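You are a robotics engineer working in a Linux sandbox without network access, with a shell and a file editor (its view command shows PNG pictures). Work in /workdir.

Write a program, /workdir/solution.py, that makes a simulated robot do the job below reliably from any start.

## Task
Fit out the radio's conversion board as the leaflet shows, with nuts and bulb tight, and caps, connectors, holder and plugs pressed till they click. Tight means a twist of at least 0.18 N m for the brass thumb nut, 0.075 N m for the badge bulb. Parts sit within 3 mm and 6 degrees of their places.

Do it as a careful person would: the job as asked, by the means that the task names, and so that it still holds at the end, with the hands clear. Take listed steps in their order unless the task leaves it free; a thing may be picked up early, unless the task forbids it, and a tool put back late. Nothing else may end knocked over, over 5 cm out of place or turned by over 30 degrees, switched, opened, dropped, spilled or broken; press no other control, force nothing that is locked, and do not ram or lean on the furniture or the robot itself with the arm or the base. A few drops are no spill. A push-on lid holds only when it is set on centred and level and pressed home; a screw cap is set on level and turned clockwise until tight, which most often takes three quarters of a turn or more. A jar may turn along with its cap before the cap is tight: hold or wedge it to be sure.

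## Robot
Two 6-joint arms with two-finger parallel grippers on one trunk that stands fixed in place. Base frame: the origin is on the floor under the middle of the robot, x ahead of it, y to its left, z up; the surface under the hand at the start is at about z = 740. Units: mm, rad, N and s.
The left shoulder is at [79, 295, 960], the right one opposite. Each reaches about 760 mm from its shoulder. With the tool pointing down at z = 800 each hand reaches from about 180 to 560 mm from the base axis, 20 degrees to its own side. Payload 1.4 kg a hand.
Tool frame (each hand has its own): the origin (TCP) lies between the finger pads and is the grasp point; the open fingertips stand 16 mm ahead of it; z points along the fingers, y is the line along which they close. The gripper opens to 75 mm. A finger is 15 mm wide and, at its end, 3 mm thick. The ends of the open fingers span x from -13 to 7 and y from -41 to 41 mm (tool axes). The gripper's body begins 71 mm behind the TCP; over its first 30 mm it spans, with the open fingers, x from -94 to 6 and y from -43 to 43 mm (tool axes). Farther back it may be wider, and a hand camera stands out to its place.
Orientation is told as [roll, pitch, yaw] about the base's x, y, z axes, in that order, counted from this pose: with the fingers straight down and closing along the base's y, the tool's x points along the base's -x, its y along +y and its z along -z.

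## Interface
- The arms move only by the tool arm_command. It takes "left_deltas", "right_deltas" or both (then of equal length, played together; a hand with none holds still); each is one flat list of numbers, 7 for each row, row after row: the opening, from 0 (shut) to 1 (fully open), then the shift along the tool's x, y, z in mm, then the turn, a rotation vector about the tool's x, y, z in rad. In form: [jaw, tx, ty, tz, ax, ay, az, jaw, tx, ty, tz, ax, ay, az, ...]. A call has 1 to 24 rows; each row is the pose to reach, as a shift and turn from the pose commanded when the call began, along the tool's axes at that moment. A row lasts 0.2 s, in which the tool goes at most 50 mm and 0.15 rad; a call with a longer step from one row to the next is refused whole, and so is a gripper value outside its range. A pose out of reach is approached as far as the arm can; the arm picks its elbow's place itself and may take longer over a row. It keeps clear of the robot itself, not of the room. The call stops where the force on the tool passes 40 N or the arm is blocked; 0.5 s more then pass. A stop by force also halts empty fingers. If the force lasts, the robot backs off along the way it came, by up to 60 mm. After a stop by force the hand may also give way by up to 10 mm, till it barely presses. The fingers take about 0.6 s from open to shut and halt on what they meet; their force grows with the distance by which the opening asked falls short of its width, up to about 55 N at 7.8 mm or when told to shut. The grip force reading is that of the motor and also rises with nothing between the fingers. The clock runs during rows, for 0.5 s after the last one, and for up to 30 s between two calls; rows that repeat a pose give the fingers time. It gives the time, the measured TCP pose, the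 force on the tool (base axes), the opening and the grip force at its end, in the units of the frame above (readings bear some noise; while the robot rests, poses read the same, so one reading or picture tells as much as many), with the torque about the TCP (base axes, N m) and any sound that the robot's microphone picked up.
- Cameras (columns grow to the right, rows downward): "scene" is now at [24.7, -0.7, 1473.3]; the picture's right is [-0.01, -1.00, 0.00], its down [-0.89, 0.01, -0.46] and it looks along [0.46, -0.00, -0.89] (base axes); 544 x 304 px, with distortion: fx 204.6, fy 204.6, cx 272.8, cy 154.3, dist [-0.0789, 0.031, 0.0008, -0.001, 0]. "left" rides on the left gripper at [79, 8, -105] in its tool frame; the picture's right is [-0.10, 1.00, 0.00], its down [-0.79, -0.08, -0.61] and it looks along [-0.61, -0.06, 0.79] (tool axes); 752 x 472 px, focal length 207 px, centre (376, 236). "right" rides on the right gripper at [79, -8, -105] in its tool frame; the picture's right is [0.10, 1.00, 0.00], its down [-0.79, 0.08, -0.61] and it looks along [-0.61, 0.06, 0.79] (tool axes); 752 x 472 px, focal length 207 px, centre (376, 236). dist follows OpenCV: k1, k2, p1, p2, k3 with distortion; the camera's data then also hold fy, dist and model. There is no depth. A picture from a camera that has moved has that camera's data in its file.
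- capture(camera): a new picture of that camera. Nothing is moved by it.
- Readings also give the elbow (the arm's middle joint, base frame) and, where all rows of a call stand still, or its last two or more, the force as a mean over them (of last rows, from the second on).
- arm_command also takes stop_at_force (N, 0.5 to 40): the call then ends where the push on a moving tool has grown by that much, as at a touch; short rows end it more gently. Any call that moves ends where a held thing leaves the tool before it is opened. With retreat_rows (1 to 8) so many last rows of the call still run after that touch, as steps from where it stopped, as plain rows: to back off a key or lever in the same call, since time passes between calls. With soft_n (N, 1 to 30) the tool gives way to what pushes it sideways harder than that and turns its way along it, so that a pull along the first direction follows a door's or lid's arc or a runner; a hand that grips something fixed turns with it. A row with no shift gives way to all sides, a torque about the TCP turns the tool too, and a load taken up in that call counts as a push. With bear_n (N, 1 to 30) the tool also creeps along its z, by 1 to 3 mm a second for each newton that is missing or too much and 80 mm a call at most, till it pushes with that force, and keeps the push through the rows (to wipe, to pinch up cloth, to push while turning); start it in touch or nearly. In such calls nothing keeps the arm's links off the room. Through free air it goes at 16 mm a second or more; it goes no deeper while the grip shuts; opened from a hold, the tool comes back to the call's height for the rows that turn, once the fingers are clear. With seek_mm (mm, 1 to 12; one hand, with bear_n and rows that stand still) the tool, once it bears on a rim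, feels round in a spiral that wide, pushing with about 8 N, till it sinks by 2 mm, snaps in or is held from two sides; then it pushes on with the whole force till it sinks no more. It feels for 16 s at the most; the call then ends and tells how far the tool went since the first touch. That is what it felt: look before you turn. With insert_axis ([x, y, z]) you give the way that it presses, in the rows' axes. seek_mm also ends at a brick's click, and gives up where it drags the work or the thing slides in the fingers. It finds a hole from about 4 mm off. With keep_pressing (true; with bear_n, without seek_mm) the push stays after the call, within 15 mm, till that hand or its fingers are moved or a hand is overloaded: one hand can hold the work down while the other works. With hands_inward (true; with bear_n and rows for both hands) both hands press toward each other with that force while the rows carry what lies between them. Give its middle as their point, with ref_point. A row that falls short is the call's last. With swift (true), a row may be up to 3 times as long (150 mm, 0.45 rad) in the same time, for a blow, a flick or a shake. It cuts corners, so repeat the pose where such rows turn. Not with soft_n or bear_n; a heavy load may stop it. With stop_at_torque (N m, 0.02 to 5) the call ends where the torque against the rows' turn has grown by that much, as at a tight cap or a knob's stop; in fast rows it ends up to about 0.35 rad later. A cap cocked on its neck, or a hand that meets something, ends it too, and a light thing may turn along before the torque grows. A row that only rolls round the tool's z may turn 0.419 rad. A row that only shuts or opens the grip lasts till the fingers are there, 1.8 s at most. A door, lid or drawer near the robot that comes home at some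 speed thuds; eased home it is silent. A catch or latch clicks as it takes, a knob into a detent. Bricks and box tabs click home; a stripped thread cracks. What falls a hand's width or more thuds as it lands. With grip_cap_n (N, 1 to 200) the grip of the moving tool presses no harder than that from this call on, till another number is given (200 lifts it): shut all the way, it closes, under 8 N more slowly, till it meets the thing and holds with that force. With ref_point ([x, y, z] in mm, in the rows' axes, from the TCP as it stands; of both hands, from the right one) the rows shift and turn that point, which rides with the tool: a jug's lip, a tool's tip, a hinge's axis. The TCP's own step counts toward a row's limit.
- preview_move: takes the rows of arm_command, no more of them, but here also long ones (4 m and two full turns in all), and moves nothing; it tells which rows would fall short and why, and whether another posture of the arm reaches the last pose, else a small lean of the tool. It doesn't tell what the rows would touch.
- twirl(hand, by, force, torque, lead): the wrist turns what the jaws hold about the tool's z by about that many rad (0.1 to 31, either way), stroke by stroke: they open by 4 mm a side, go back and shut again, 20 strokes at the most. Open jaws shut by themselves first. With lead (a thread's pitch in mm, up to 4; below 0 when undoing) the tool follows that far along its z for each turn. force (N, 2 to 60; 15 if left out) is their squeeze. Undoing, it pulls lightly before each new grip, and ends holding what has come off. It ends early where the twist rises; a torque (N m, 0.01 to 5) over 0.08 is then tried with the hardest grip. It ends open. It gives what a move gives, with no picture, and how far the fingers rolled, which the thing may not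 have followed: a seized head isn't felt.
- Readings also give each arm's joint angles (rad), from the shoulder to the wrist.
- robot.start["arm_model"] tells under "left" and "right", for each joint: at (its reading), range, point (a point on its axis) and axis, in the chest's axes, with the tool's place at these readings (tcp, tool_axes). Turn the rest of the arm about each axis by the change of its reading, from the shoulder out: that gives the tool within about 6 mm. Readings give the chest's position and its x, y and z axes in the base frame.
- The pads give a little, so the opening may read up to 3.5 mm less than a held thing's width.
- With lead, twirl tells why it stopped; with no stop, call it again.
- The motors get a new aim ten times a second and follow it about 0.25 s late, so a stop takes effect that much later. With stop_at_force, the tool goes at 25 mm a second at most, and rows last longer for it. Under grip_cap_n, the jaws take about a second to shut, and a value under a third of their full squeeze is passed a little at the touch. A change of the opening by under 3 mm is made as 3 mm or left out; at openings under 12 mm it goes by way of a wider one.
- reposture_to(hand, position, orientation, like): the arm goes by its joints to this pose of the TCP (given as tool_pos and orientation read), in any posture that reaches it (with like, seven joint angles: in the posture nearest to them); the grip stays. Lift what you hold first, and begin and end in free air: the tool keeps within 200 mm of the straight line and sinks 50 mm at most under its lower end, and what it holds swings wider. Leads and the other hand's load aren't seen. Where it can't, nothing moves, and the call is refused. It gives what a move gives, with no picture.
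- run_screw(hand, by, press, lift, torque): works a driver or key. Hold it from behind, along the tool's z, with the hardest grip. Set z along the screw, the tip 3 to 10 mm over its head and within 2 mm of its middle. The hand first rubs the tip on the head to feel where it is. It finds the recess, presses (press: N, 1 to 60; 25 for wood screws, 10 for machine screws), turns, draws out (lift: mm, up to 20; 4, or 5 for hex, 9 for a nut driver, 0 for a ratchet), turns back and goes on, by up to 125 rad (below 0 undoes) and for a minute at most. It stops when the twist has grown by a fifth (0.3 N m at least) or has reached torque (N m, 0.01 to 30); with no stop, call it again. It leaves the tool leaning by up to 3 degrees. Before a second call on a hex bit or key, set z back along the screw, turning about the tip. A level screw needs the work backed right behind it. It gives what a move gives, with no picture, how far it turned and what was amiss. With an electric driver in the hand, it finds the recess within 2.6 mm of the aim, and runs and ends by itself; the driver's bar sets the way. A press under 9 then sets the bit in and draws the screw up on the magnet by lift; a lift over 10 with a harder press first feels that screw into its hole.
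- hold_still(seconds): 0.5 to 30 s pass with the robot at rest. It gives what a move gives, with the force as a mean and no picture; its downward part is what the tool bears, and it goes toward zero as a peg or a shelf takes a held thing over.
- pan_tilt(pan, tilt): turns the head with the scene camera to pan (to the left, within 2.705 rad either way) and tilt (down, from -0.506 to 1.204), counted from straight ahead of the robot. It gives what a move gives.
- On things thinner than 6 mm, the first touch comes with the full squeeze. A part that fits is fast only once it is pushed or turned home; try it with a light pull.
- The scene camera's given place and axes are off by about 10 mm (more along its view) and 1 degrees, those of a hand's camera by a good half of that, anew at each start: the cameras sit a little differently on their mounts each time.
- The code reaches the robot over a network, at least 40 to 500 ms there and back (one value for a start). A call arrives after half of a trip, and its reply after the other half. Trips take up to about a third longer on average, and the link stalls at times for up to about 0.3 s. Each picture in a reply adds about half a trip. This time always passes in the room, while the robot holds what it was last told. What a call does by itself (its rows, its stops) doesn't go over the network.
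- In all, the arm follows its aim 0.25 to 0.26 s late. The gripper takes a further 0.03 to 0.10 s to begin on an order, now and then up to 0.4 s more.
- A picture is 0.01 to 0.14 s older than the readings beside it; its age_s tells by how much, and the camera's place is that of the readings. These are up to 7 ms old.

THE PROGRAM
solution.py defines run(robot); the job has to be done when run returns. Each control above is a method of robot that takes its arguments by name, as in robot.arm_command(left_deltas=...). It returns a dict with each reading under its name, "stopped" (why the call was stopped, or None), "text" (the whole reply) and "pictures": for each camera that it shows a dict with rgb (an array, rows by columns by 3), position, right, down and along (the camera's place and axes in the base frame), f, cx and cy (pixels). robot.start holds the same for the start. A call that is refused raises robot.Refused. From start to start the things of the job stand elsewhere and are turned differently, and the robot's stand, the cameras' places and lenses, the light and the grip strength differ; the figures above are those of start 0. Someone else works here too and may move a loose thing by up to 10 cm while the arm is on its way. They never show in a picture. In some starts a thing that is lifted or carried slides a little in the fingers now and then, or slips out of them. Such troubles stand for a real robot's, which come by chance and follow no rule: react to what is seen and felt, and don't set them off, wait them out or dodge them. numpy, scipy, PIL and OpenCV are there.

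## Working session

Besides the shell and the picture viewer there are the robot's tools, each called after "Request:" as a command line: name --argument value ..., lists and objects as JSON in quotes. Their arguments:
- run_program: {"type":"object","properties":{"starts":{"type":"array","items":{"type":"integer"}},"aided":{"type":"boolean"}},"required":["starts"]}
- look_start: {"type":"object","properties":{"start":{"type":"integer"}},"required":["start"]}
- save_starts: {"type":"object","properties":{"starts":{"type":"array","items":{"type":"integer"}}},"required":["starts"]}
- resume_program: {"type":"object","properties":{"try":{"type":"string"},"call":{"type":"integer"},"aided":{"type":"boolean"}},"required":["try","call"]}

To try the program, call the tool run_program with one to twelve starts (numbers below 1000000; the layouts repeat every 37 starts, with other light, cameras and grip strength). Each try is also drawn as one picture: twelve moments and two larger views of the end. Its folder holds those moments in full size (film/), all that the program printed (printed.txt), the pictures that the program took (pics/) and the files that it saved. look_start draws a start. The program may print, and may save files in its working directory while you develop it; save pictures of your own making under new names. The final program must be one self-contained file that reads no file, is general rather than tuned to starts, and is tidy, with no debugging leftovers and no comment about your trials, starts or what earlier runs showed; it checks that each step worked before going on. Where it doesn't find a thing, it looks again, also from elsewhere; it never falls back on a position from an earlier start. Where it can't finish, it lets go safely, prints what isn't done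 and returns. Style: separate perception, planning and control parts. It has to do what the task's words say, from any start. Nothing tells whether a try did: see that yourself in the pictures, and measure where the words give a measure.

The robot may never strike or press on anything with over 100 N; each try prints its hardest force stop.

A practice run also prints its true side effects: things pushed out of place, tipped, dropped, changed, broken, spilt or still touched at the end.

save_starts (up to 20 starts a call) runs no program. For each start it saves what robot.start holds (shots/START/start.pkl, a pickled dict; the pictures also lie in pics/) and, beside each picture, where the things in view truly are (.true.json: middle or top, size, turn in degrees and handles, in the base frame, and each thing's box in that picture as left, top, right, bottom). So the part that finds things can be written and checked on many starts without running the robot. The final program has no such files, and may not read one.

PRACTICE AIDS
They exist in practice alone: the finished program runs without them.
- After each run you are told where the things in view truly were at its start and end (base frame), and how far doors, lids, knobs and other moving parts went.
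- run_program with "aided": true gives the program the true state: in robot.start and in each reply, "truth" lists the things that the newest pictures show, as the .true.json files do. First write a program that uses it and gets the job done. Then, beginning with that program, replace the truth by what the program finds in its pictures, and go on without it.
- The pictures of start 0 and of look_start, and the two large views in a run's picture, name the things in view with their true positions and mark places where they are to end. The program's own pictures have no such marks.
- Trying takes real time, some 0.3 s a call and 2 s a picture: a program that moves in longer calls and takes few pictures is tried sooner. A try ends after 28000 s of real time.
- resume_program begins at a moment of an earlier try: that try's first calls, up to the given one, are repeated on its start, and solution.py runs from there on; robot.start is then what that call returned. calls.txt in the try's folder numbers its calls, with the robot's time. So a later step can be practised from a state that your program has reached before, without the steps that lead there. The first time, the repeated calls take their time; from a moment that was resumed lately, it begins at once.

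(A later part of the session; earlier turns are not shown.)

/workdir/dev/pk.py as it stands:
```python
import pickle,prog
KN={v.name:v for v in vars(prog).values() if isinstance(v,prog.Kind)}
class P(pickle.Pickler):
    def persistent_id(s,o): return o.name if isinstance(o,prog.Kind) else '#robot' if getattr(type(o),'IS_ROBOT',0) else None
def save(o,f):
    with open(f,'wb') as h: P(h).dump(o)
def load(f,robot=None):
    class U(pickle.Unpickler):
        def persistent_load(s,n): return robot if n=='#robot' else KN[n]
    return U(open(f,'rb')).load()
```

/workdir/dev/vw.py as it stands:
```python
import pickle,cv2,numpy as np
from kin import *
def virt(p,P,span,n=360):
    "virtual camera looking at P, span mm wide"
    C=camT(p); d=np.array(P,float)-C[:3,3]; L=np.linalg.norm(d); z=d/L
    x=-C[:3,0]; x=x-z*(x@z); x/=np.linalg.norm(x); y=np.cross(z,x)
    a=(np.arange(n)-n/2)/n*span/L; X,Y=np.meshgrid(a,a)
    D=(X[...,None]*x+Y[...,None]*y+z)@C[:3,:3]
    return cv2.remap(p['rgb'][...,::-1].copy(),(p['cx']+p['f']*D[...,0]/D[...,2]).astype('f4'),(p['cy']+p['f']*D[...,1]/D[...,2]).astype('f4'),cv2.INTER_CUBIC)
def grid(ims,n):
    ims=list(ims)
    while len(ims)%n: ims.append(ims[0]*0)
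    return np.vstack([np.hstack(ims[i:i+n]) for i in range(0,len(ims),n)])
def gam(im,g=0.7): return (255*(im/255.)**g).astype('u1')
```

Request:
run_program --starts '[0,37,74]'

```text
start 0: the program ran to its end; ended at 2099 s after 1444 calls; force stops 2, the hardest at 43 N; side effects: none; picture: runs/023_start0/film.png
truly, at the start (base frame, mm): conversion board middle [476.0, 76.0, 778.0], turned -93.0 degrees; red amplifier module middle [549.0, -167.0, 751.0], turned 16.0 degrees; white spacer middle [516.0, -88.0, 747.0], turned 147.0 degrees; white spacer middle [610.0, 142.0, 747.0], turned 158.0 degrees; white spacer middle [439.0, -207.0, 747.0], turned -79.0 degrees; black power supply middle [541.0, 311.0, 756.0], turned 31.0 degrees; wooden clamp bar middle [300.0, 186.0, 746.0], turned -160.0 degrees; black post cap middle [442.0, -302.0, 746.0], turned -131.0 degrees; black post cap middle [299.0, -71.0, 746.0], turned 76.0 degrees; black post cap middle [486.0, -254.0, 746.0], turned -111.0 degrees; black post cap middle [341.0, -92.0, 746.0], turned -155.0 degrees; green terminal block middle [288.0, -139.0, 746.0], turned 174.0 degrees; green terminal block middle [610.0, -39.0, 746.0], turned -128.0 degrees; brass thumb nut middle [308.0, 108.0, 747.0], turned 12.0 degrees; brass thumb nut middle [414.0, 281.0, 747.0], turned -105.0 degrees; green lever connector middle [386.0, 399.0, 747.0], turned 0.0 degrees
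truly, at the end (base frame, mm): conversion board middle [475.0, 77.0, 778.0], turned -94.0 degrees; red amplifier module middle [435.0, 141.0, 780.0], turned -94.0 degrees; white spacer middle [470.0, 188.0, 762.0], turned -97.0 degrees; black power supply middle [530.0, 136.0, 771.0], turned -93.0 degrees; wooden clamp bar middle [300.0, 186.0, 746.0], turned -160.0 degrees; black post cap middle [442.0, -302.0, 746.0], turned -131.0 degrees; black post cap middle [486.0, -254.0, 746.0], turned -111.0 degrees; green terminal block middle [407.0, 125.0, 782.0], turned 86.0 degrees; green terminal block middle [410.0, 161.0, 782.0], turned 86.0 degrees; brass thumb nut middle [308.0, 108.0, 747.0], turned 12.0 degrees; brass thumb nut middle [414.0, 281.0, 747.0], turned -105.0 degrees; green lever connector middle [386.0, 399.0, 747.0], turned 0.0 degrees; green lever connector middle [653.0, 399.0, 747.0], turned 119.0 degrees; badge lamp holder middle [443.0, -150.0, 753.0], turned -11.0 degrees; badge bulb middle [384.0, 338.0, 750.0], turned 40.0 degrees; supply plug middle [546.0, 371.0, 746.0], turned -99.0 degrees
stopped the plug does not go in

start 37: the program ran to its end; ended at 214 s after 158 calls; force stops 0; side effects: none; picture: runs/023_start37/film.png
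truly, at the start (base frame, mm): conversion board middle [476.0, 76.0, 778.0], turned -93.0 degrees; red amplifier module middle [549.0, -168.0, 751.0], turned 16.0 degrees; white spacer middle [516.0, -88.0, 747.0], turned 147.0 degrees; white spacer middle [591.0, -93.0, 747.0], turned -108.0 degrees; white spacer middle [610.0, 142.0, 747.0], turned 158.0 degrees; white spacer middle [439.0, -207.0, 747.0], turned -79.0 degrees; black power supply middle [542.0, 311.0, 756.0], turned 31.0 degrees; wooden clamp bar middle [300.0, 186.0, 746.0], turned -160.0 degrees; black post cap middle [442.0, -302.0, 746.0], turned -131.0 degrees; black post cap middle [299.0, -71.0, 746.0], turned 76.0 degrees; black post cap middle [486.0, -254.0, 746.0], turned -111.0 degrees; black post cap middle [341.0, -93.0, 746.0], turned -155.0 degrees; green terminal block middle [288.0, -139.0, 746.0], turned 174.0 degrees; green terminal block middle [610.0, -39.0, 746.0], turned -128.0 degrees; brass thumb nut middle [308.0, 108.0, 747.0], turned 12.0 degrees; brass thumb nut middle [414.0, 280.0, 747.0], turned -105.0 degrees
truly, at the end (base frame, mm): conversion board middle [476.0, 76.0, 778.0], turned -93.0 degrees; red amplifier module middle [549.0, -168.0, 751.0], turned 16.0 degrees; white spacer middle [516.0, -88.0, 747.0], turned 147.0 degrees; white spacer middle [591.0, -93.0, 747.0], turned -108.0 degrees; white spacer middle [610.0, 142.0, 747.0], turned 158.0 degrees; white spacer middle [439.0, -207.0, 747.0], turned -79.0 degrees; black power supply middle [531.0, 135.0, 771.0], turned -93.0 degrees; wooden clamp bar middle [531.0, 132.0, 793.0], turned -93.0 degrees; black post cap middle [442.0, -302.0, 746.0], turned -131.0 degrees; black post cap middle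 [486.0, -254.0, 746.0], turned -111.0 degrees; green terminal block middle [288.0, -139.0, 746.0], turned 174.0 degrees; green terminal block middle [610.0, -39.0, 746.0], turned -128.0 degrees; brass thumb nut middle [308.0, 108.0, 747.0], turned 12.0 degrees; brass thumb nut middle [565.0, 130.0, 812.0], turned -138.0 degrees; green lever connector middle [386.0, 399.0, 747.0], turned 0.0 degrees; green lever connector middle [653.0, 399.0, 747.0], turned 119.0 degrees
stopped the board is not where it was

start 74: the program ran to its end; ended at 1414 s after 915 calls; force stops 0; side effects: none; picture: runs/023_start74/film.png
truly, at the start (base frame, mm): conversion board middle [476.0, 76.0, 778.0], turned -93.0 degrees; red amplifier module middle [549.0, -168.0, 751.0], turned 16.0 degrees; white spacer middle [516.0, -88.0, 747.0], turned 147.0 degrees; white spacer middle [591.0, -93.0, 747.0], turned -108.0 degrees; white spacer middle [610.0, 142.0, 747.0], turned 158.0 degrees; white spacer middle [439.0, -207.0, 747.0], turned -79.0 degrees; black power supply middle [542.0, 311.0, 756.0], turned 31.0 degrees; wooden clamp bar middle [300.0, 186.0, 746.0], turned -160.0 degrees; black post cap middle [442.0, -302.0, 746.0], turned -131.0 degrees; black post cap middle [299.0, -71.0, 746.0], turned 76.0 degrees; black post cap middle [486.0, -254.0, 746.0], turned -111.0 degrees; black post cap middle [341.0, -93.0, 746.0], turned -155.0 degrees; green terminal block middle [288.0, -139.0, 746.0], turned 174.0 degrees; green terminal block middle [610.0, -39.0, 746.0], turned -128.0 degrees; brass thumb nut middle [308.0, 108.0, 747.0], turned 12.0 degrees; brass thumb nut middle [414.0, 280.0, 747.0], turned -105.0 degrees
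truly, at the end (base frame, mm): conversion board middle [475.0, 75.0, 778.0], turned -93.0 degrees; red amplifier module middle [549.0, -168.0, 751.0], turned 16.0 degrees; white spacer middle [516.0, -88.0, 747.0], turned 147.0 degrees; white spacer middle [591.0, -93.0, 747.0], turned -108.0 degrees; white spacer middle [359.0, -149.0, 747.0], turned -79.0 degrees; black power supply middle [542.0, 311.0, 756.0], turned 31.0 degrees; wooden clamp bar middle [300.0, 186.0, 746.0], turned -160.0 degrees; black post cap middle [442.0, -302.0, 746.0], turned -131.0 degrees; black post cap middle [299.0, -71.0, 746.0], turned 76.0 degrees; black post cap middle [486.0, -254.0, 746.0], turned -111.0 degrees; black post cap middle [341.0, -93.0, 746.0], turned -155.0 degrees; green terminal block middle [288.0, -139.0, 746.0], turned 174.0 degrees; green terminal block middle [610.0, -39.0, 746.0], turned -128.0 degrees; brass thumb nut middle [308.0, 108.0, 747.0], turned 12.0 degrees; brass thumb nut middle [414.0, 280.0, 747.0], turned -105.0 degrees; green lever connector middle [421.0, 34.0, 762.0], turned -93.0 degrees
stopped the lamp holder does not go in
```

```bash
cd /workdir; tail -n 30 runs/023*/sum.txt | cut -c1-600
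```

```text
==> runs/023_start0/sum.txt <==
find_board 0
explore 4
fit 0 spacer 30 [33: the spacer is not where it was] m [65: the board is not where it was] l m [102: the board is not where it was] l [114: the spacer is not where it was] m m m [156: the board is not where it was] l
fit 1 spacer 190
fit 2 spacer 216 [244: the spacer is not in its place] [266: move stopped: stopped in row 5 (right hand): the force on the tool pas] l m [297: the spacer cannot be set in as it is held] l m m m m m m m m m m m m [397: the spacer does not go in] l m m m m m m m m m [484: move stopped: stopped in row 5 (right hand): the force on the tool pas] l m m
fit 3 spacer 527 s
fit 4 amplifier 554 [558: the amplifier is not where it was]
fit 5 cap 587 l
fit 9 terminal block 637 [644: the terminal block is not where it was] m m m m m m m m m m m m [739: the terminal block does not go in] l l
fit 10 terminal block 795 [802: the terminal block is not where it was] s
fit 11 power supply 834 m m
fit 15 plug 870 [872: the plug is not where it was] s m m m m m m m m m m m m [949: the plug does not go in] l m m m m m m m m m m m m [1033: the plug does not go in] l m m m m m m m m m m m m [1111: the plug does not go in] l m m m m m m m m m m m m [1187: the plug does not go in] l m m m m m m m m m m m m [1268: the plug does not go in] l m m m m m m m m m m m m [1352: the plug does not go in] l m m m m m m m m m m m m [1432: the plug does not go in] l
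cpu 181

==> runs/023_start37/sum.txt <==
find_board 0
explore 4
fit 11 power supply 30 [50: the board is not where it was] l
fit 12 clamp bar 81
fit 13 thumb nut 103
run_down 13 thumb nut 124 [127: the board is not where it was] [131: the board is not where it was] [135: the board is not where it was] [139: the board is not where it was] [143: the board is not where it was] [147: the board is not where it was] [151: the board is not where it was] [155: the board is not where it was]
cpu 29

==> runs/023_start74/sum.txt <==
find_board 0
explore 4
fit 16 lever connector 30 m
fit 17 lever connector 61 l m m m m
fit 18 lamp holder 178 m m m m m m m m m m m m [258: the lamp holder does not go in] l m m m m m m m m m m m m [347: the lamp holder does not go in] l m m m m m m m m m m m m [442: the lamp holder does not go in] l m m m m m m m m m m m m [531: the lamp holder does not go in] l m m m m m m m m m m m m [624: the lamp holder does not go in] l m m m m m m m m m m m m [720: the lamp holder does not go in] l m m m m m m m m m m m m [812: the lamp holder does not go in] l m m m m m m m m m m m m [904: the lamp holder does not go in] l
cpu 47
```

```bash
cd /workdir && cat > dev/lg.sh <<'EOF'
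#!/bin/bash
# lg.sh RUN from to : compact log between two call numbers
awk -v a=$2 -v b=$3 '/^[0-9]+ /{n=$1} n>=a&&n<=b' /workdir/runs/$1*/log.txt | grep -v "^[0-9]* capture" | sed -E 's/array\(//; s/ +/ /g; s/<fit\b//; s/<set_in//; s/, +/ /g; s/ M \[[^]]*\]/ /;s/\[ /[/g' | cut -c1-${4:-150}
EOF
chmod +x dev/lg.sh; dev/lg.sh 023_start74 178 222
```

```text
 track board True (719 0.6 4.0 [-0.23 0.59 0.96 0.01 -0.05 0.01]))
 track lever connector True (207 0.79 1.5 [-0.24 -0.01 -0.01 -1.4  -0.29 0.37]))
 RESTS [-0.13 0.19 -0.01 -0.25 0.93 0.25]
CHECKPOINT 178
STEP fit 18 lamp holder
 LEG lamp holder [444. -150. 753.] right cost 1.7 yaw -11 tilt 40 -> yaw -78 tilt -50 final width 26
179 314s r travel<pick<fetch 18 [434.6 -137.9 790.6] F [-0.5 1.1 1.4]  gap 39.8 0.1
 track board True (815 0.72 26.7 [-0.4  -3.44 1.51 -0.01 0.19 -0.17]))
 track lamp holder True (105 0.75 17.3 [-0.48 -1.39 0.93 -0.14 -0.21 0.17]))
181 316s r glide<pick<fetch 2 [430.3 -142.3 777.9] F [0.1 1.5 1.5]  gap 39.8 0.0
182 318s r glide<pick<fetch 3 [430.3 -143.1 763. ] F [-1.9 -1.5 2.4]  gap 39.8 0.1
 track lamp holder True (107 0.71 7.3 [0.05 -1.6  0.52 -0.14 -0.4  -0.18]))
184 320s r settle<pick<fetch 4 [431. -143.9 762.2] F [-2.2 -1. 1.8]  gap 39.8 0.1
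185 322s r close<pick<fetch 2 [431.1 -143.9 761.5] F [-2.61 -1.29 1.79]  gap 25.0 54.7
186 323s r glide<rise<pick 3 [430.4 -143.9 785.1] F [0.4 0.8 -1.8]  gap 25.0 54.9
 track lamp holder True (85 0.59 1.3 [0.85 -0.27 -0.59 0.05 0.32 0.06]))
188 328s r travel<come_over 18 [526.3 -17.8 858.2] F [-1. 1.4 -0.7]  gap 25.0 55.2
 track board True (930 0.81 27.8 [-2.81 -1.13 0.58 0.45 0.15 0.05]))
 track lamp holder True (89 0.61 0.5 [-0.06 0.21 -0.77 0.34 0.14 0. ]))
190 330s r glide<come_over 4 [522.9 -16.3 814.8] F [-0.2 0. 1.6]  gap 25.0 54.6
 at [-1.68 0.48 24.06 0.12 0.13 -0. ]
 track board True (1053 0.8 16.0 [-1.8  -0.94 -0.3  0.25 -0.01 -0.06]))
 track lamp holder True (91 0.74 0.2 [0.05 0.09 -0.39 0.03 -0.1  -0. ]))
 seen [-1.04 1.25 23.58 0.26 0.19 -0. ] slid [0.27 -0.02 0.71 -0.02 0.67 -0.03]
192 333s r glide 3 [522.3 -15.3 805.3] F [0.5 -1.2 0.8]  gap 25.0 54.5
 at [-0.68 0.16 14.73 0.13 0.12 -0. ]
 track board True (1078 0.79 9.4 [-1.65 0.  -0.19 0.16 0.02 0. ]))
 track lamp holder True (91 0.59 0.1 [0.  0.09 -0.32 0.01 0.01 -0. ]))
 seen [-0.9 1.08 13.62 0.3 0.22 -0. ] slid [0.22 -0.02 0.77 -0.02 0.66 -0.02]
194 335s r settle 4 [522.4 -15.3 804.1] F [-5.8 -1.1 1.7]  gap 25.0 54.8
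 at [-0.63 -0.06 13.54 0.32 0.23 -0. ]
195 336s r glide 4 [522. -14.2 800.4] F [0.1 -2.7 4.5]  gap 25.0 55.8
 at [2.12 0.43 9.87 0.32 -1.22 -0. ]
 MISSED [-0.87 1.98] next [0. -0.5]
196 338s r glide 4 [520.4 -13.6 804.6] F [4.2 -0.2 -2.1]  gap 25.0 54.9
 at [3.06 1.83 14.02 0.31 -1.74 0. ]
197 340s r glide 3 [521.8 -15.1 804.2] F [4. 1.3 -0.5]  gap 25.0 55.3
 at [1.26 1.17 13.49 0.4 -0.72 -0. ]
 track board True (1073 0.77 17.1 [-2.6  0.86 -0.06 0.12 0.01 0.12]))
 track lamp holder True (91 0.59 0.1 [-0.01 0.04 -0.27 -0.13 0.03 0. ]))
 seen [0.36 1.58 12.52 0.54 -0.63 -0. ] slid [0.13 -0.02 0.75 -0.01 0.56 -0.01]
199 342s r settle 4 [523.4 -15.8 806.4] F [-0.6 0.3 0.4]  gap 25.0 55.2
 at [0.76 -0.55 15.71 0.22 -0.65 -0. ]
200 344s r settle 4 [522.1 -15.9 804.6] F [-5.3 -0.6 0.9]  gap 25.0 55.0
 at [0.07 0.51 13.78 -0.03 -0.24 0. ]
201 345s r glide 4 [522.1 -15. 800.4] F [5. -1.1 3. ]  gap 25.0 54.9
 at [2.38 0.48 9.66 -0.2 -1.45 -0. ]
 MISSED [-0.97 2.23] next [0.5 -0.5]
202 347s r glide 4 [522.1 -14. 804.8] F [5.5 0.3 -2.4]  gap 25.0 55.1
 at [2.1 -0.12 14. -0.29 -1.22 0. ]
203 349s r glide 3 [523.7 -16.3 803.6] F [-2.9 0. -0.3]  gap 25.0 55.5
 at [-0.24 -0.57 12.69 -0.02 0.08 0. ]
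 track board True (1076 0.8 10.2 [-2.1  0.25 -0.19 0.04 0.06 0.09]))
 track lamp holder True (91 0.57 0.0 [0.  0.02 -0.2  -0.12 0.04 -0. ]))
 seen [-0.83 0.19 11.88 0.02 0.1 -0. ] slid [0.05 -0.02 0.74 -0.01 0.46 -0.01]
205 351s r settle 4 [521.9 -16.8 805.6] F [2.1 0.3 0.2]  gap 25.0 55.1
 at [-0.72 0.81 14.84 0.05 0.21 0. ]
206 353s r settle 4 [523.4 -15.8 805. ] F [-7.4 -1.6 1.7]  gap 25.0 55.1
 at [-0.41 -1.02 14.17 -0.12 0.15 0. ]
207 354s r glide 4 [523. -16.1 799.9] F [-5.5 -0.6 4.4]  gap 25.0 55.0
 at [1.08 -0.17 9.18 0. -1.07 0. ]
 MISSED [-0.06 1.1 ] next [0. -1.]
208 356s r glide 4 [522.4 -16.5 806. ] F [2.4 0.6 -1.7]  gap 25.0 54.6
 at [0.93 0.49 15.27 -0.21 -1.07 -0. ]
209 358s r glide 3 [522.8 -17.3 804.4] F [2.6 1.3 -0.5]  gap 25.0 55.3
 at [-0.71 0.34 13.58 -0.11 -0.15 0. ]
 track board False (1072 0.16 2.4 [0.45 0.68 0.07 0.03 -0.06 -0.07]))
 track board True (1073 0.79 16.6 [-2.65 0.96 -0.11 0.05 0.1  0.11]))
 track lamp holder True (91 0.58 0.0 [-0.  0.07 -0.2  0.03 0.06 -0. ]))
 seen [-1.75 0.7 12.7 -0.02 -0.14 0. ] slid [0.04 -0.02 0.79 -0. 0.5 -0. ]
211 360s r settle 4 [521.6 -16.6 805.4] F [-6.5 -0.9 1.8]  gap 25.0 54.9
 at [-0.98 0.49 14.69 -0.14 -0.15 -0. ]
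212 362s r glide 4 [522.1 -15.1 799.5] F [-7.2 -2.2 4.8]  gap 25.0 55.4
 at [1.75 -0.15 8.86 -0.2 -1.53 -0. ]
 MISSED [-0.22 1.75] next [0. -1.]
213 364s r glide 4 [522.3 -15.9 803.4] F [1.2 0. -2.4]  gap 25.0 55.3
 at [1.34 0.12 12.72 -0.2 -1.25 0. ]
214 365s r glide 3 [523.6 -16.8 804. ] F [3.6 0.7 0.6]  gap 25.0 55.0
 at [-0.72 -0.75 13.21 0.07 -0.06 0. ]
 track board True (1073 0.78 11.9 [-2.24 0.65 -0.26 0.04 0.06 0.12]))
 track lamp holder True (91 0.57 0.0 [-0.  0.03 -0.1  -0.02 0.04 0. ]))
 seen [-1.75 -0.12 12.34 0.21 -0.1 0. ] slid [0.02 -0.02 0.8 -0. 0.49 -0. ]
216 367s r settle 4 [521.3 -15.5 803.5] F [4.9 0.5 -1.6]  gap 25.0 55.2
 at [-1.09 0.15 12.91 0.17 -0.16 0. ]
217 369s r glide 4 [522.5 -16. 800.2] F [-2.9 -0.6 4.8]  gap 25.0 54.8
 at [0.59 -0.21 9.63 0.14 -0.97 0. ]
 MISSED [0.08 0.62] next [0. -1.5]
218 371s r glide 4 [522.5 -15.4 806.9] F [6.1 0.5 -2.9]  gap 25.0 54.5
 at [0.95 -0.53 16.27 -0.15 -1.07 0. ]
219 372s r glide 3 [521.6 -17.2 804.1] F [7.7 0.9 -1.6]  gap 25.0 55.6
 at [-0.79 0.98 13.31 -0.12 -0.15 0. ]
 track board True (1072 0.79 10.9 [-2.04 0.82 -0.1  0.04 0.02 0.05]))
 track lamp holder True (91 0.59 0.0 [0.  0.02 -0.03 -0.01 0.04 0. ]))
 seen [-1.62 1.77 12.02 -0.04 -0.16 -0. ] slid [0.02 -0.02 0.79 0. 0.49 0. ]
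221 374s r settle 4 [521.1 -17.9 805.6] F [-5.6 -0.8 1.1]  gap 25.0 54.8
 at [-1.54 1.46 14.88 0.06 0.1 0. ]
222 376s r settle 4 [522.9 -16.9 805.8] F [-3.4 -0.3 1.8]  gap 25.0 55.1
 at [-1.28 -0.61 15.04 -0.04 0.1 -0. ]
```

```bash
cd /workdir && dev/lg.sh 023_start0 30 66 | grep -v "^ at"; dev/lg.sh 023_start37 124 128
```

```text
 track board True (227 0.65 2.3 [0.91 -1.16 -0.35 -0.08 -0.04 -0.04]))
CHECKPOINT 30
missing ['thumb nut']
STEP fit 0 spacer
 LEG spacer [612. 146. 747.] left cost 1.7 yaw 104 tilt -20 -> yaw -122 tilt -20 final width 12
31 68s r park<travel<pick 22 [264.3 -485.9 999.9] F [1.1 -0.8 -0.1]  gap 74.9 0.1
32 72s l travel<pick<fetch 16 [611.9 150.3 793.3] F [-8. 0.6 0.8]  gap 26.5 0.1
 track board True (998 0.71 8.7 [0.33 -0.11 0.8  0.16 -0.23 0.16]))
 track spacer False (45 0.0 0.0 [0.  0.01 -0.  -0.01 0.01 -0. ]))
 track board True (997 0.7 1.2 [0.02 0.  0.08 0.05 -0.05 0.05]))
 TROUBLE the spacer is not where it was
34 75s l open<recover<do 1 [613.7 150. 794.3] F [-7.28 -0.09 0.69]  gap 33.5 0.2
35 76s l glide<recover<do 3 [614.5 151. 807.6] F [1.3 -0.4 -2.2]  gap 33.5 0.0
 LEG spacer [518. -85. 747.] left cost 1.8 yaw -45 tilt 35 -> yaw -17 tilt 35 final width 12
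36 82s l travel<pick<fetch 14 [550.9 15.4 863. ] F [10.5 -3.3 -0.1]  gap 25.5 0.0
37 86s l travel<pick<fetch 13 [512.3 -79.8 794.7] F [-0.6 0.7 1.8]  gap 25.5 0.1
 track board None None
 track spacer True (51 0.68 0.9 [-0.82 0.  1.09 -0.47 -0.25 0.03]))
39 87s l glide<pick<fetch 3 [512.5 -79.3 774.9] F [-3.9 2.5 0.6]  gap 25.5 0.0
40 88s l glide<pick<fetch 3 [512.5 -81.2 759.4] F [-3.9 4.2 0.9]  gap 25.5 0.1
 track spacer False (54 0.43 1.3 [-0.1  -1.14 -0.24 0.09 -0.4  -0.06]))
42 90s l settle<pick<fetch 4 [513.2 -79.4 757.3] F [3.4 -3.5 3.6]  gap 25.5 0.2
43 92s l close<pick<fetch 2 [512.6 -79.8 757.6] F [1.87 -1.52 2.38]  gap 10.7 33.1
44 94s l glide<rise<pick 3 [512.7 -78.3 777.8] F [2.1 -1.5 -2.1]  gap 10.7 33.4
 track spacer False (30 0.48 0.9 [0.15 -0.34 0.8  -0.27 -0.24 -0. ]))
 track spacer False (30 0.35 0.2 [0.05 -0.04 0.99 -1.12 -1.29 0. ]))
 track spacer False (30 0.35 0.1 [-0.02 0.06 1.06 -1.25 -1.49 0.01]))
46 97s l travel<come_over 11 [461.6 191.8 840.3] F [0.9 0.3 0.6]  gap 10.7 32.7
 track board True (1290 0.9 7.2 [0.23 -2.02 -0.27 -0.11 -0.  -0.18]))
 track spacer False (24 0.23 0.8 [0.69 -0.33 0.53 0.03 0.12 -0.01]))
 track spacer False (25 0.23 2.6 [0.77 -0.34 4.05 0.8  2.37 0. ]))
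 track spacer True (51 0.5 7.4 [-13.91 4.2  7.41 4.79 14.65 0.03]))
48 99s l travel<come_over 4 [472.3 190. 833.6] F [4. -1. -2.]  gap 10.7 32.5
 track board True (1284 0.84 2.8 [0.53 -0.34 0.76 -0.17 -0.01 0.01]))
 track spacer False (48 0.44 0.5 [-2.19 0.88 0.84 0.28 0.51 -0. ]))
 track spacer True (48 0.45 0.4 [-2.43 0.93 0.84 0.04 0.77 0. ]))
50 101s l glide<come_over 4 [474.4 187.1 802.6] F [-2.5 0.6 1. ]  gap 10.7 32.9
 track board True (1300 0.72 1.0 [-0.11 -0.02 0.11 -0.  0.05 0.1 ]))
 track spacer True (49 0.56 0.4 [-1.35 0.46 0.1  0.62 0.75 -0. ]))
 seen [-0.8 0.79 39.15 0.14 0.64 -0. ] slid [4.02 -0.5 -18.54 -0.24 17.2 0.2 ]
52 103s l glide 4 [476.8 188.8 793.7] F [-0.1 -1.1 1.8]  gap 10.7 32.5
 track board True (1246 0.66 1.2 [-0.23 0.41 -0.1  -0.08 0.01 0.02]))
 track spacer False (49 0.49 0.2 [0.05 0.01 -0.05 0.48 0.63 -0.01]))
 track spacer True (49 0.48 0.0 [-0.07 0.02 0.01 0.38 0.21 -0.01]))
 seen [1.26 1.45 30.46 0.08 0.12 0. ] slid [3.94 -0.51 -18.65 -0.32 17.5 0.28]
54 104s l settle 4 [475.4 186.5 791.3] F [-1.4 0.2 1.4]  gap 10.7 32.6
55 106s l glide 4 [476.1 186.4 781.6] F [0.1 0.7 2.4]  gap 10.7 32.9
56 108s l glide 5 [480.3 185.3 765.8] F [-4.9 1.1 6.8]  gap 10.7 32.9
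 track board True (1007 0.51 9.5 [-0.39 0.57 -0.82 -0.12 -0.08 0.18]))
 track spacer False (36 0.5 0.2 [0.83 -0.3  0.02 0.35 0.56 0. ]))
 track spacer True (36 0.48 0.2 [1.35 -0.46 0.02 0.36 0.68 -0. ]))
 seen [6.85 0.41 2.95 0.04 -0.88 -0. ] slid [3.35 -0.51 -17.81 -0.35 18.26 0.31]
 MISSED [6.66 -1.65] next [0. 0.]
58 110s l glide 6 [482.3 185.7 794.9] F [-0.3 -0.5 -2.7]  gap 10.7 32.4
59 112s l glide 3 [474.6 186.9 790.7] F [2.2 -0.2 -2.9]  gap 10.7 32.6
 track board True (1246 0.7 5.2 [-0.16 0.15 0.85 -0.15 -0.16 0.04]))
 track spacer False (49 0.42 0.5 [-1.97 0.7  0.07 -0.11 0.32 -0.01]))
 track spacer True (48 0.45 0.2 [-1.12 0.34 -0.08 0.39 0.58 -0. ]))
 seen [-0.14 -0.31 27.07 -0.01 0.27 -0. ] slid [3.56 -0.53 -18.83 -0.4 18.92 0.36]
61 113s l settle 4 [475.6 185.9 793.4] F [0.9 -0.3 2. ]  gap 10.7 32.4
62 115s l settle 4 [475.5 188.6 791. ] F [-2.2 0.1 2.5]  gap 10.7 32.6
63 116s l glide 4 [474.9 188.1 780.5] F [-1.6 0.2 2.5]  gap 10.7 32.4
64 118s l glide 5 [479. 186.6 765.7] F [-4.4 0.7 4.6]  gap 10.7 33.1
 track board False (1027 0.44 1.8 [-0.13 -0.04 -0.49 -0.07 0.02 0.04]))
 track board False (1024 0.33 15.8 [1.32 0.25 -0.57 0.01 0.07 -0.27]))
 track board False (1038 0.48 1.8 [-0.66 0.01 -0.46 -0.09 0.03 0.08]))
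 track board False (1014 0.15 1.8 [2.04 18.8  -0.67 0.03 0.08 8.1 ]))
 TROUBLE the board is not where it was
66 121s l glide<rise<recover 6 [479.2 187.2 799.6] F [0.7 0.6 -2.5]  gap 10.7 32.9
 track board True (581 0.61 25.1 [0.7  -2.11 1.2  -0.2  0.24 -0.39]))
 track thumb nut True (63 0.57 1.3 [-0.27 0.02 2.65 0.21 -0.42 -0. ]))
 RESTS [0.51 -0.25 7.04 0.07 0.24 0. ]
CHECKPOINT 124
STEP run_down 13 thumb nut
 STROKE left 19 yaw 50 tilt 30
125 175s l travel<come_over<screw 15 [528.4 158.2 868.7] F [2.3 -1.2 0.9]  gap 35.9 0.0
126 179s l travel<come_over<screw 14 [562.6 128.3 842.6] F [5.3 -2.8 0.8]  gap 35.9 0.1
 track board False (347 0.42 8.0 [-1.26 -0.01 -0.79 0.06 0.07 -0.17]))
 track board False (365 0.06 264.3 [-0.83 11.31 0.28 0.77 0.34 0.23]))
 track board False (347 0.42 2.6 [-1.5  -0.06 -0.35 -0.04 -0.12 -0.26]))
 track board False (399 0.07 0.6 [-1.04 29.32 0.03 -0.  -0.01 3.3 ]))
 TROUBLE the board is not where it was
128 180s l open<recover<do 1 [561.9 128.9 840.4] F [6.84 -3.49 0.29]  gap 42.9 0.1
```

```bash
cd /workdir/dev && python sv.py 023_start0 33 41 45 47 53 57 65 103 s50; cp ../v/a.png ../v/b.png; cat sd.py | head -30
```

```text
"""sd.py RUN KIND n n ..: refit KIND(+things on it) and draw good/bad dots"""
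from sv import *
def refit(run,n,name,off=np.zeros(6),reach=6):
    s,im,v=load(run,n); T=[(pk.KN[k],M,h) for k,M,h in s['things']]; c=[t for t in T if t[0].name.startswith(name)]
    t=min(c,key=lambda t:norm(t[1][:3,3]-s['tool'][:3,3])); mid=apply(t[1],t[0].middle)
    fam=[t]+[u for u in T if u is not t and not u[2] and name=='board' and u[1][2,3]>752 and abs(apply(inv(t[1]),u[1][:3,3])[:2]/(130,95)).max()<1]
    oth=[(u[0].solids,u[1]) for u in T if not any(u is x for x in fam)]+gripper_bodies(s['tool'],s['gap']); mov=[(u[0].solids,twist(off,mid)@u[1]) for u in fam]
    f=fit_model(v,mov,oth,mid,np.diag([4,4,4,1e-4,1e-4,1e-4]),reach)
    return f,im,v,f and Edges(v,[(a,twist(f.move,mid)@M) for a,M in mov]+oth,2.5)
if __name__=='__main__':
    ims=[]
    for n in sys.argv[3:]:
        f,im,v,e=refit(sys.argv[1],n,sys.argv[2]); y,q=e.peaks(np.zeros(e.count),.75); lo=np.maximum(e.uv.min(0)-12,0); hi=np.minimum(e.uv.max(0)+12,v.size); z=min(660/(hi-lo)[0],430/(hi-lo)[1]); c=(lo+hi)/2
        A=np.array([[-z,0,330+z*(c[0]-.5)],[0,-z,215+z*(c[1]-.5)]]); b=gam(cv2.warpAffine(im,A,(660,430),flags=cv2.INTER_CUBIC),.75)
        for p,yy,qq in zip((e.uv-.5)@A[:,:2].T+A[:,2],y,q): cv2.circle(b,tuple(np.round(p*16).astype(int).tolist()),22,(0,255,0) if qq>.35 and abs(yy)<.9 else (255,0,255) if qq>.35 else (0,0,255),-1,cv2.LINE_AA,4)
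        cv2.putText(b,f'{n} {f.share:.2f}',(4,16),0,.55,(255,255,255),1); ims.append(b)
    cv2.imwrite('../v/a.png',grid(ims,2))Traceback (most recent call last):
  File "/workdir/dev/sv.py", line 20, in <module>
    cv2.imwrite('/workdir/v/a.png',grid([panel(sys.argv[1],n,span[0],dots='p' not in a) for n in ns],4))
                                         ~~~~~^^^^^^^^^^^^^^^^^^^^^^^^^^^^^^^^^^^^^^^^^
  File "/workdir/dev/sv.py", line 10, in panel
    s,im,v=load(run,n); bodies=[(pk.KN[k].solids,M) for k,M,h in s['things']]; g=gripper_bodies(s['tool'],s['gap'])
           ~~~~^^^^^^^
  File "/workdir/dev/sv.py", line 7, in load
    d=glob.glob(f'/workdir/runs/{run}*')[0]; s=pickle.load(open(f'{d}/st/{n}.pkl','rb')); im=cv2.imread(f'{d}/st/{n}.jpg')
                                                           ~~~~^^^^^^^^^^^^^^^^^^^^^^^^
FileNotFoundError: [Errno 2] No such file or directory: '/workdir/runs/023_start0/st/103.pkl'
```

View /workdir/v/b.png

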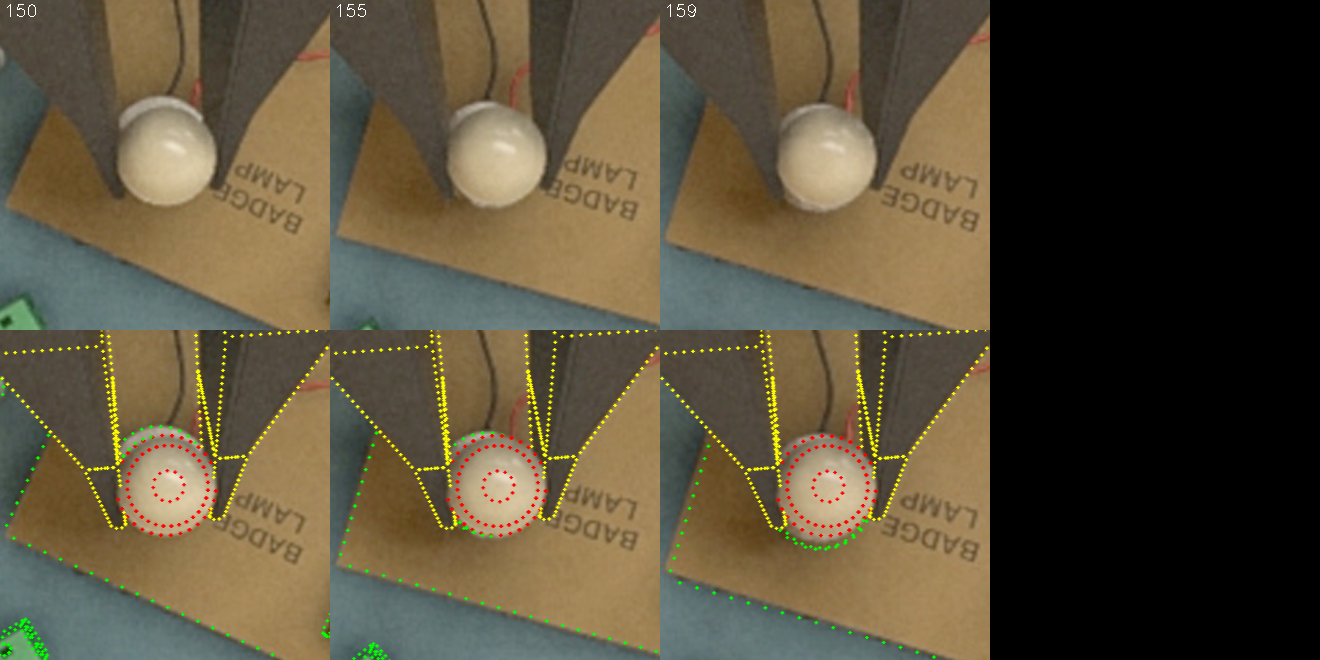

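```bash
cd /workdir/dev && python sv.py 023_start0 33 41 45 47 53 57 65 102 s50
```

```text
(no output)
```

View /workdir/v/a.png

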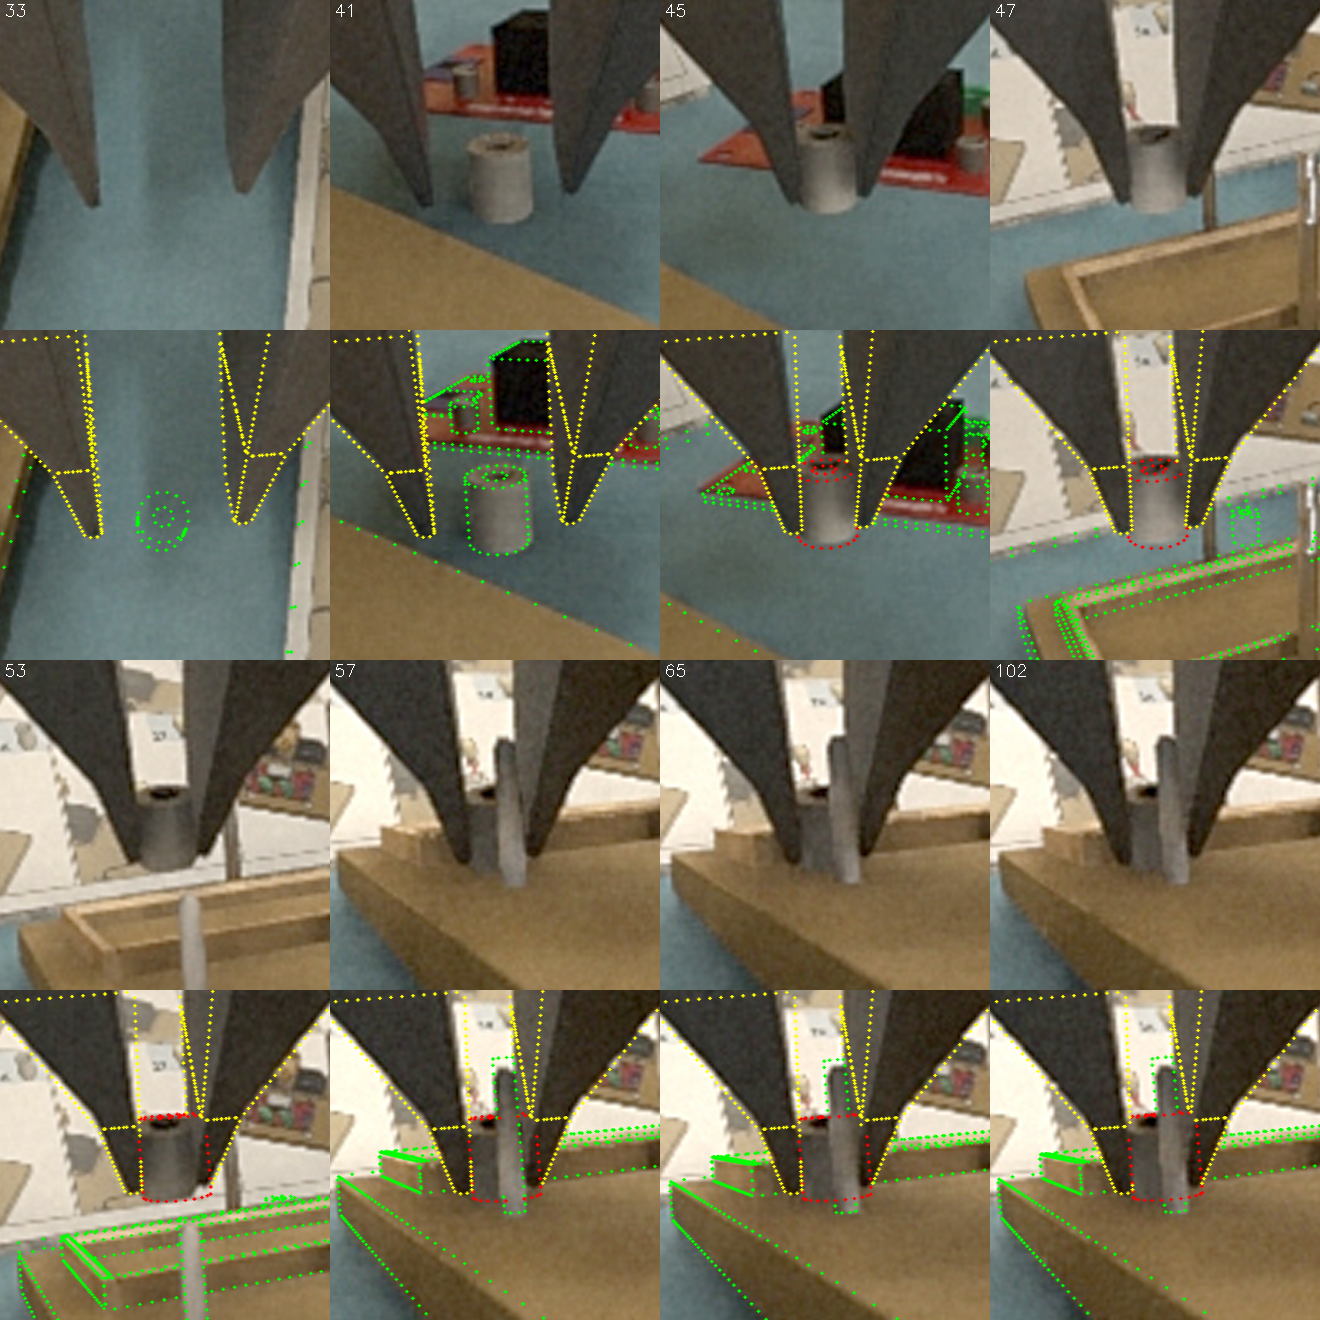

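```bash
cd /workdir && dev/lg.sh 023_start0 216 312 | grep -v "^ at\|track board True\|glide\|settle" | cut -c1-130
```

```text
 track spacer True (50 0.89 0.5 [1.07 -0.8  0.22 -0.65 0.01 0. ]))
 RESTS [0.22 -0.03 0.58 -0.23 -0.14 -0. ]
CHECKPOINT 216
STEP fit 2 spacer
 LEG spacer [543. -110. 747.] right cost 1.8 yaw -45 tilt 30 -> yaw 57 tilt 30 final width 12
217 342s l park<travel<pick 16 [271.7 473.9 998.5] F [-0.2 0.6 -1.7]  gap 74.6 0.1
218 345s r travel<pick<fetch 15 [541.2 -102.4 796.1] F [1.3 0.8 -0.3]  gap 26.0 0.1
 track board None None
 track spacer True (47 0.54 3.2 [0.1  -1.26 0.6  -0.12 -0.27 -0.18]))
 track spacer False (53 0.42 2.7 [0.06 -1.47 -0.28 0.04 -0.17 -0.17]))
224 352s r close<pick<fetch 2 [539.7 -105.2 761.8] F [-0.62 -0.68 0.99]  gap 10.4 33.1
 track spacer False (30 0.39 1.6 [0.27 -0.65 0.87 -0.05 0.01 0. ]))
 track spacer False (29 0.33 1.4 [1.53 -1.7  -0.06 -4.45 -4.6  0.07]))
 track spacer True (22 0.62 2.7 [6.79 -6.84 -4.26 5.14 5.46 0.05]))
227 358s r travel<come_over 17 [388.7 183.6 850.6] F [3.2 3.8 -0.6]  gap 10.4 33.6
 track spacer False (28 0.04 2.2 [-2.14 -3.63 2.94 3.94 -2.55 0.03]))
 track spacer False (30 0.24 0.2 [-0.93 -1.37 0.87 -0.41 0.08 0.01]))
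 track spacer False (29 0.2 0.1 [0.79 1.44 0.08 1.35 -1.3  0.01]))
 track spacer False (31 0.17 14.2 [-5.02 -8.95 6.66 0.83 -0.15 0.07]))
 track spacer False (27 0.18 0.9 [0.28 0.59 -0.99 -6.22 3.67 -0. ]))
 track spacer False (29 0.32 0.3 [-2.03 -3.26 1.4  -1.  0.35 -0. ]))
 seen [0.47 -0.75 39.7 0.36 0.03 -0. ] slid [-2.67 -0.11 4.93 0.14 7.43 -0.05]
 track spacer False (40 0.17 19.2 [-5.55 -10.37 7.65 2.36 -0.67 0.11]))
 track spacer False (26 0.09 3.3 [-0.68 -1.31 5.46 0.55 -0.21 0.01]))
 track spacer False (29 0.22 0.1 [-0.27 -0.33 0.28 -1.77 0.8  0.01]))
 seen [-0.61 -1.42 32.72 0.14 0.39 0. ] slid [-2.68 -0.11 4.94 0.14 7.43 -0.05]
 track spacer True (16 0.52 0.3 [-0.64 -0.89 0.51 -0.87 0.43 0.01]))
 seen [1.07 -1.12 -1.35 -0.05 -1.4 -0. ] slid [-2.33 -0.05 4.23 0.17 8.27 -0.08]
237 368s r open<let_go 1 [389.5 187.4 781.6] F [-0.24 -0.39 0.87]  gap 18.5 0.1
 track spacer True (34 0.59 5.0 [-2.23 -0.89 -2.38 0.11 -0.61 0.01]))
240 376s r park<travel<observe 22 [269.1 -485.3 997.3] F [3.6 -2.6 0.5]  gap 74.9 0.0
241 378s l travel<observe<views_of 10 [431.2 240.3 796.6] F [-3.6 0.4 1.6]  gap 74.6 0.1
 track spacer False (55 0.1 4.9 [1.52 -1.59 -0.52 0.2  0.22 0. ]))
243 384s l travel<observe<views_of 20 [432.2 145.6 799.5] F [-4. 1.1 1.7]  gap 74.6 0.1
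 track spacer False (52 0.15 8.6 [-2.74 -0.81 -2.06 -0.05 -0.56 0.02]))
 TROUBLE the spacer is not in its place
245 385s l open<recover<do 1 [432. 145.6 799.4] F [-1.68 0.78 0.97]  gap 74.6 0.1
 LEG spacer [440. -204. 747.] right cost 1.7 yaw 14 tilt 30 -> yaw 57 tilt 30 final width 12
247 392s l park<travel<pick 16 [272.7 471.3 997.9] F [0.9 0.3 -2. ]  gap 74.6 0.2
248 395s r travel<pick<fetch 12 [431. -207.5 794.2] F [0.4 -0.2 1.1]  gap 26.0 0.0
 track spacer True (47 0.65 1.0 [0.05 0.17 0.41 -0.16 -0.21 0.15]))
 track spacer False (53 0.28 2.9 [0.16 1.01 0.33 -0.57 -0.17 0.25]))
254 402s r close<pick<fetch 2 [433. -206.9 761.5] F [0.19 0.31 0.15]  gap 10.9 32.4
 track spacer True (31 0.61 0.5 [-0.4  -0.08 0.79 0.14 -0.74 0. ]))
257 408s r travel<come_over 13 [394.6 194.2 853.4] F [-3.1 -5.4 -1.3]  gap 10.9 33.3
 track spacer False (31 0.29 0.1 [0.23 0.42 -0.37 0.42 -0.21 -0. ]))
 track spacer False (33 0.16 0.0 [0.16 0.27 0.13 -0.34 0.28 -0.02]))
 track spacer False (30 0.27 4.9 [-0.95 -1.31 -1.87 -27.42 17.77 0.1 ]))
 track spacer False (31 0.34 0.0 [-0.23 -0.41 0.2  -0.02 0.01 0. ]))
 track spacer False (30 0.34 0.1 [-0.67 -1.09 0.74 0.42 -0.38 -0.01]))
 track spacer False (33 0.47 2.6 [2.59 4.25 -4.28 -16.5  10.71 0.05]))
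 seen [4.15 -1.24 36.61 0.01 -0.53 -0. ] slid [0.24 0.07 -0.56 0.25 -0.51 -0.22]
 track spacer False (31 0.35 0.1 [-0.34 -0.6  0.41 -0.1  -0.01 -0. ]))
 track spacer False (33 0.21 0.0 [-0.02 -0.02 0.24 -0.59 0.31 0.02]))
 track spacer True (33 0.48 3.2 [2.9  4.44 -4.49 -17.97 11.86 -0.01]))
 seen [-2.32 -0.81 28.48 -0.04 -21.43 -0. ] slid [2.02 -0.04 3.13 0.17 20.86 -0.21]
 TROUBLE move stopped: stopped in row 5 (right hand): the force on the tool passed its limit at 40 N (the readings are from after 
268 429s r travel<lay<recover 12 [427. -209.2 788.4] F [0.2 -1.2 2.3]  gap 10.4 29.0 stops so far: 1 the hardest at 40 N
 track spacer False (31 0.37 15.0 [-9.78 -2.99 11.05 -0.35 0.63 0.04]))
 track spacer False (26 0.34 4.3 [-3.09 -0.9  7.76 0.45 -1.62 -0.02]))
 track spacer False (26 0.34 1.2 [-1.75 -0.57 7.12 1.24 -3.98 -0.05]))
272 433s r open<let_go<lay 1 [427.5 -207.3 766.5] F [-1.66 0.21 0.63]  gap 19.2 0.1 stops so far: 1 the hardest at 40 N
 track spacer True (48 0.93 0.5 [-3.33 -0.38 0.59 -0.18 0.09 -0.06]))
275 436s r open<recover<do 1 [427.5 -209. 795.3] F [0.73 0.59 -2.84]  gap 26.3 0.0 stops so far: 1 the hardest at 40 N
 LEG spacer [438. -204. 747.] right cost 1.8 yaw 14 tilt 35 -> yaw 57 tilt 35 final width 12
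277 441s r travel<pick<fetch 3 [426.4 -206. 791.6] F [0.5 0.9 2.8]  gap 26.3 0.1 stops so far: 1 the hardest at 40 N
 track spacer True (49 0.79 1.1 [-1.76 -0.81 0.5  -0.04 -0.05 -0.04]))
 track spacer True (52 0.52 0.3 [-1.06 -0.21 0.66 0.07 -0.29 0. ]))
282 446s r close<pick<fetch 2 [426.8 -205.8 761.9] F [-2.07 -0.26 3.66]  gap 10.1 33.0 stops so far: 1 the hardest at 40 N
 track spacer False (32 0.46 1.3 [-1.82 -0.54 -0.13 0.23 -0.52 0. ]))
 track spacer True (32 0.55 0.3 [-1.75 -0.5  -0.18 0.38 -1.39 -0. ]))
285 451s r travel<come_over 13 [395.3 192. 857.1] F [-6.3 -7.5 -0.3]  gap 10.1 33.5 stops so far: 1 the hardest at 40 N
 track spacer False (32 0.39 0.4 [-0.99 -1.69 0.91 0.6  -0.34 -0. ]))
 track spacer False (32 0.35 0.3 [-1.15 -1.94 1.05 0.63 -0.36 -0. ]))
 track spacer False (33 0.38 0.1 [-1.17 -1.91 1.02 0.58 -0.33 -0. ]))
 track spacer False (33 0.41 0.5 [-1.1  -1.83 1.04 0.46 -0.33 -0. ]))
 track spacer True (32 0.47 0.4 [-1.24 -2.  1.18 1.35 -0.89 -0.01]))
 seen [2.39 -0.36 40.84 -0.1 1.62 -0. ] slid [2.06 0.01 -0.78 0. -2.95 -0. ]
 track spacer False (32 0.41 0.1 [-0.41 -0.72 0.38 0.24 0.12 0. ]))
 track spacer False (34 0.36 0.1 [-0.44 -0.68 0.34 -1.13 0.93 -0.01]))
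 track spacer True (33 0.55 2.5 [1.13 2.05 -2.47 -18.88 12.08 -0.04]))
 seen [0.76 0.61 28.16 0.01 -22.06 0. ] slid [4. 0.11 -1.12 -0.01 19.31 0.01]
 track spacer False (25 0.04 0.4 [0.98 1.59 -0.97 0.08 -0.08 -0.01]))
 track spacer False (27 0.1 0.9 [0.27 0.19 -2.3  0.27 -0.57 -0.02]))
 track spacer False (33 0.06 1.9 [-0.52 -1.52 -6.59 -0.48 0.24 -0.01]))
 seen [-5.07 0.5 12.28 0.14 1.45 0. ] slid [4. 0.12 -0.99 -0.01 19.31 0.01]
 MISSED [3.14 4. ] next [0. 0.]
 TROUBLE the spacer cannot be set in as it is held
299 476s r travel<lay<recover 12 [423.7 -207.9 783.3] F [0.3 0.8 2.1]  gap 10.1 33.7 stops so far: 1 the hardest at 40 N
 track spacer True (36 0.6 4.5 [-7.32 -2.35 5.78 -0.05 -0.64 0.07]))
303 480s r open<let_go<lay 1 [432.9 -203.9 763.6] F [0.13 -0.35 0.21]  gap 18.2 0.1 stops so far: 1 the hardest at 40 N
 track spacer True (49 0.82 0.6 [0.4  0.91 1.02 -0.11 0.21 0.04]))
306 483s r open<recover<do 1 [433.6 -204.9 792.4] F [0.9 0.41 -2.52]  gap 25.2 0.0 stops so far: 1 the hardest at 40 N
 LEG spacer [440. -202. 747.] right cost 1.8 yaw 14 tilt 35 -> yaw 57 tilt 35 final width 12
308 488s r travel<pick<fetch 2 [430.3 -202.7 793.4] F [0.9 -0.5 2.7]  gap 25.2 0.0 stops so far: 1 the hardest at 40 N
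 track spacer True (49 0.86 0.7 [-0.74 -0.75 0.26 -0.09 -0.21 -0.01]))
 track spacer True (52 0.47 1.6 [-0.83 0.53 0.51 -0.19 -0.49 0.02]))
```

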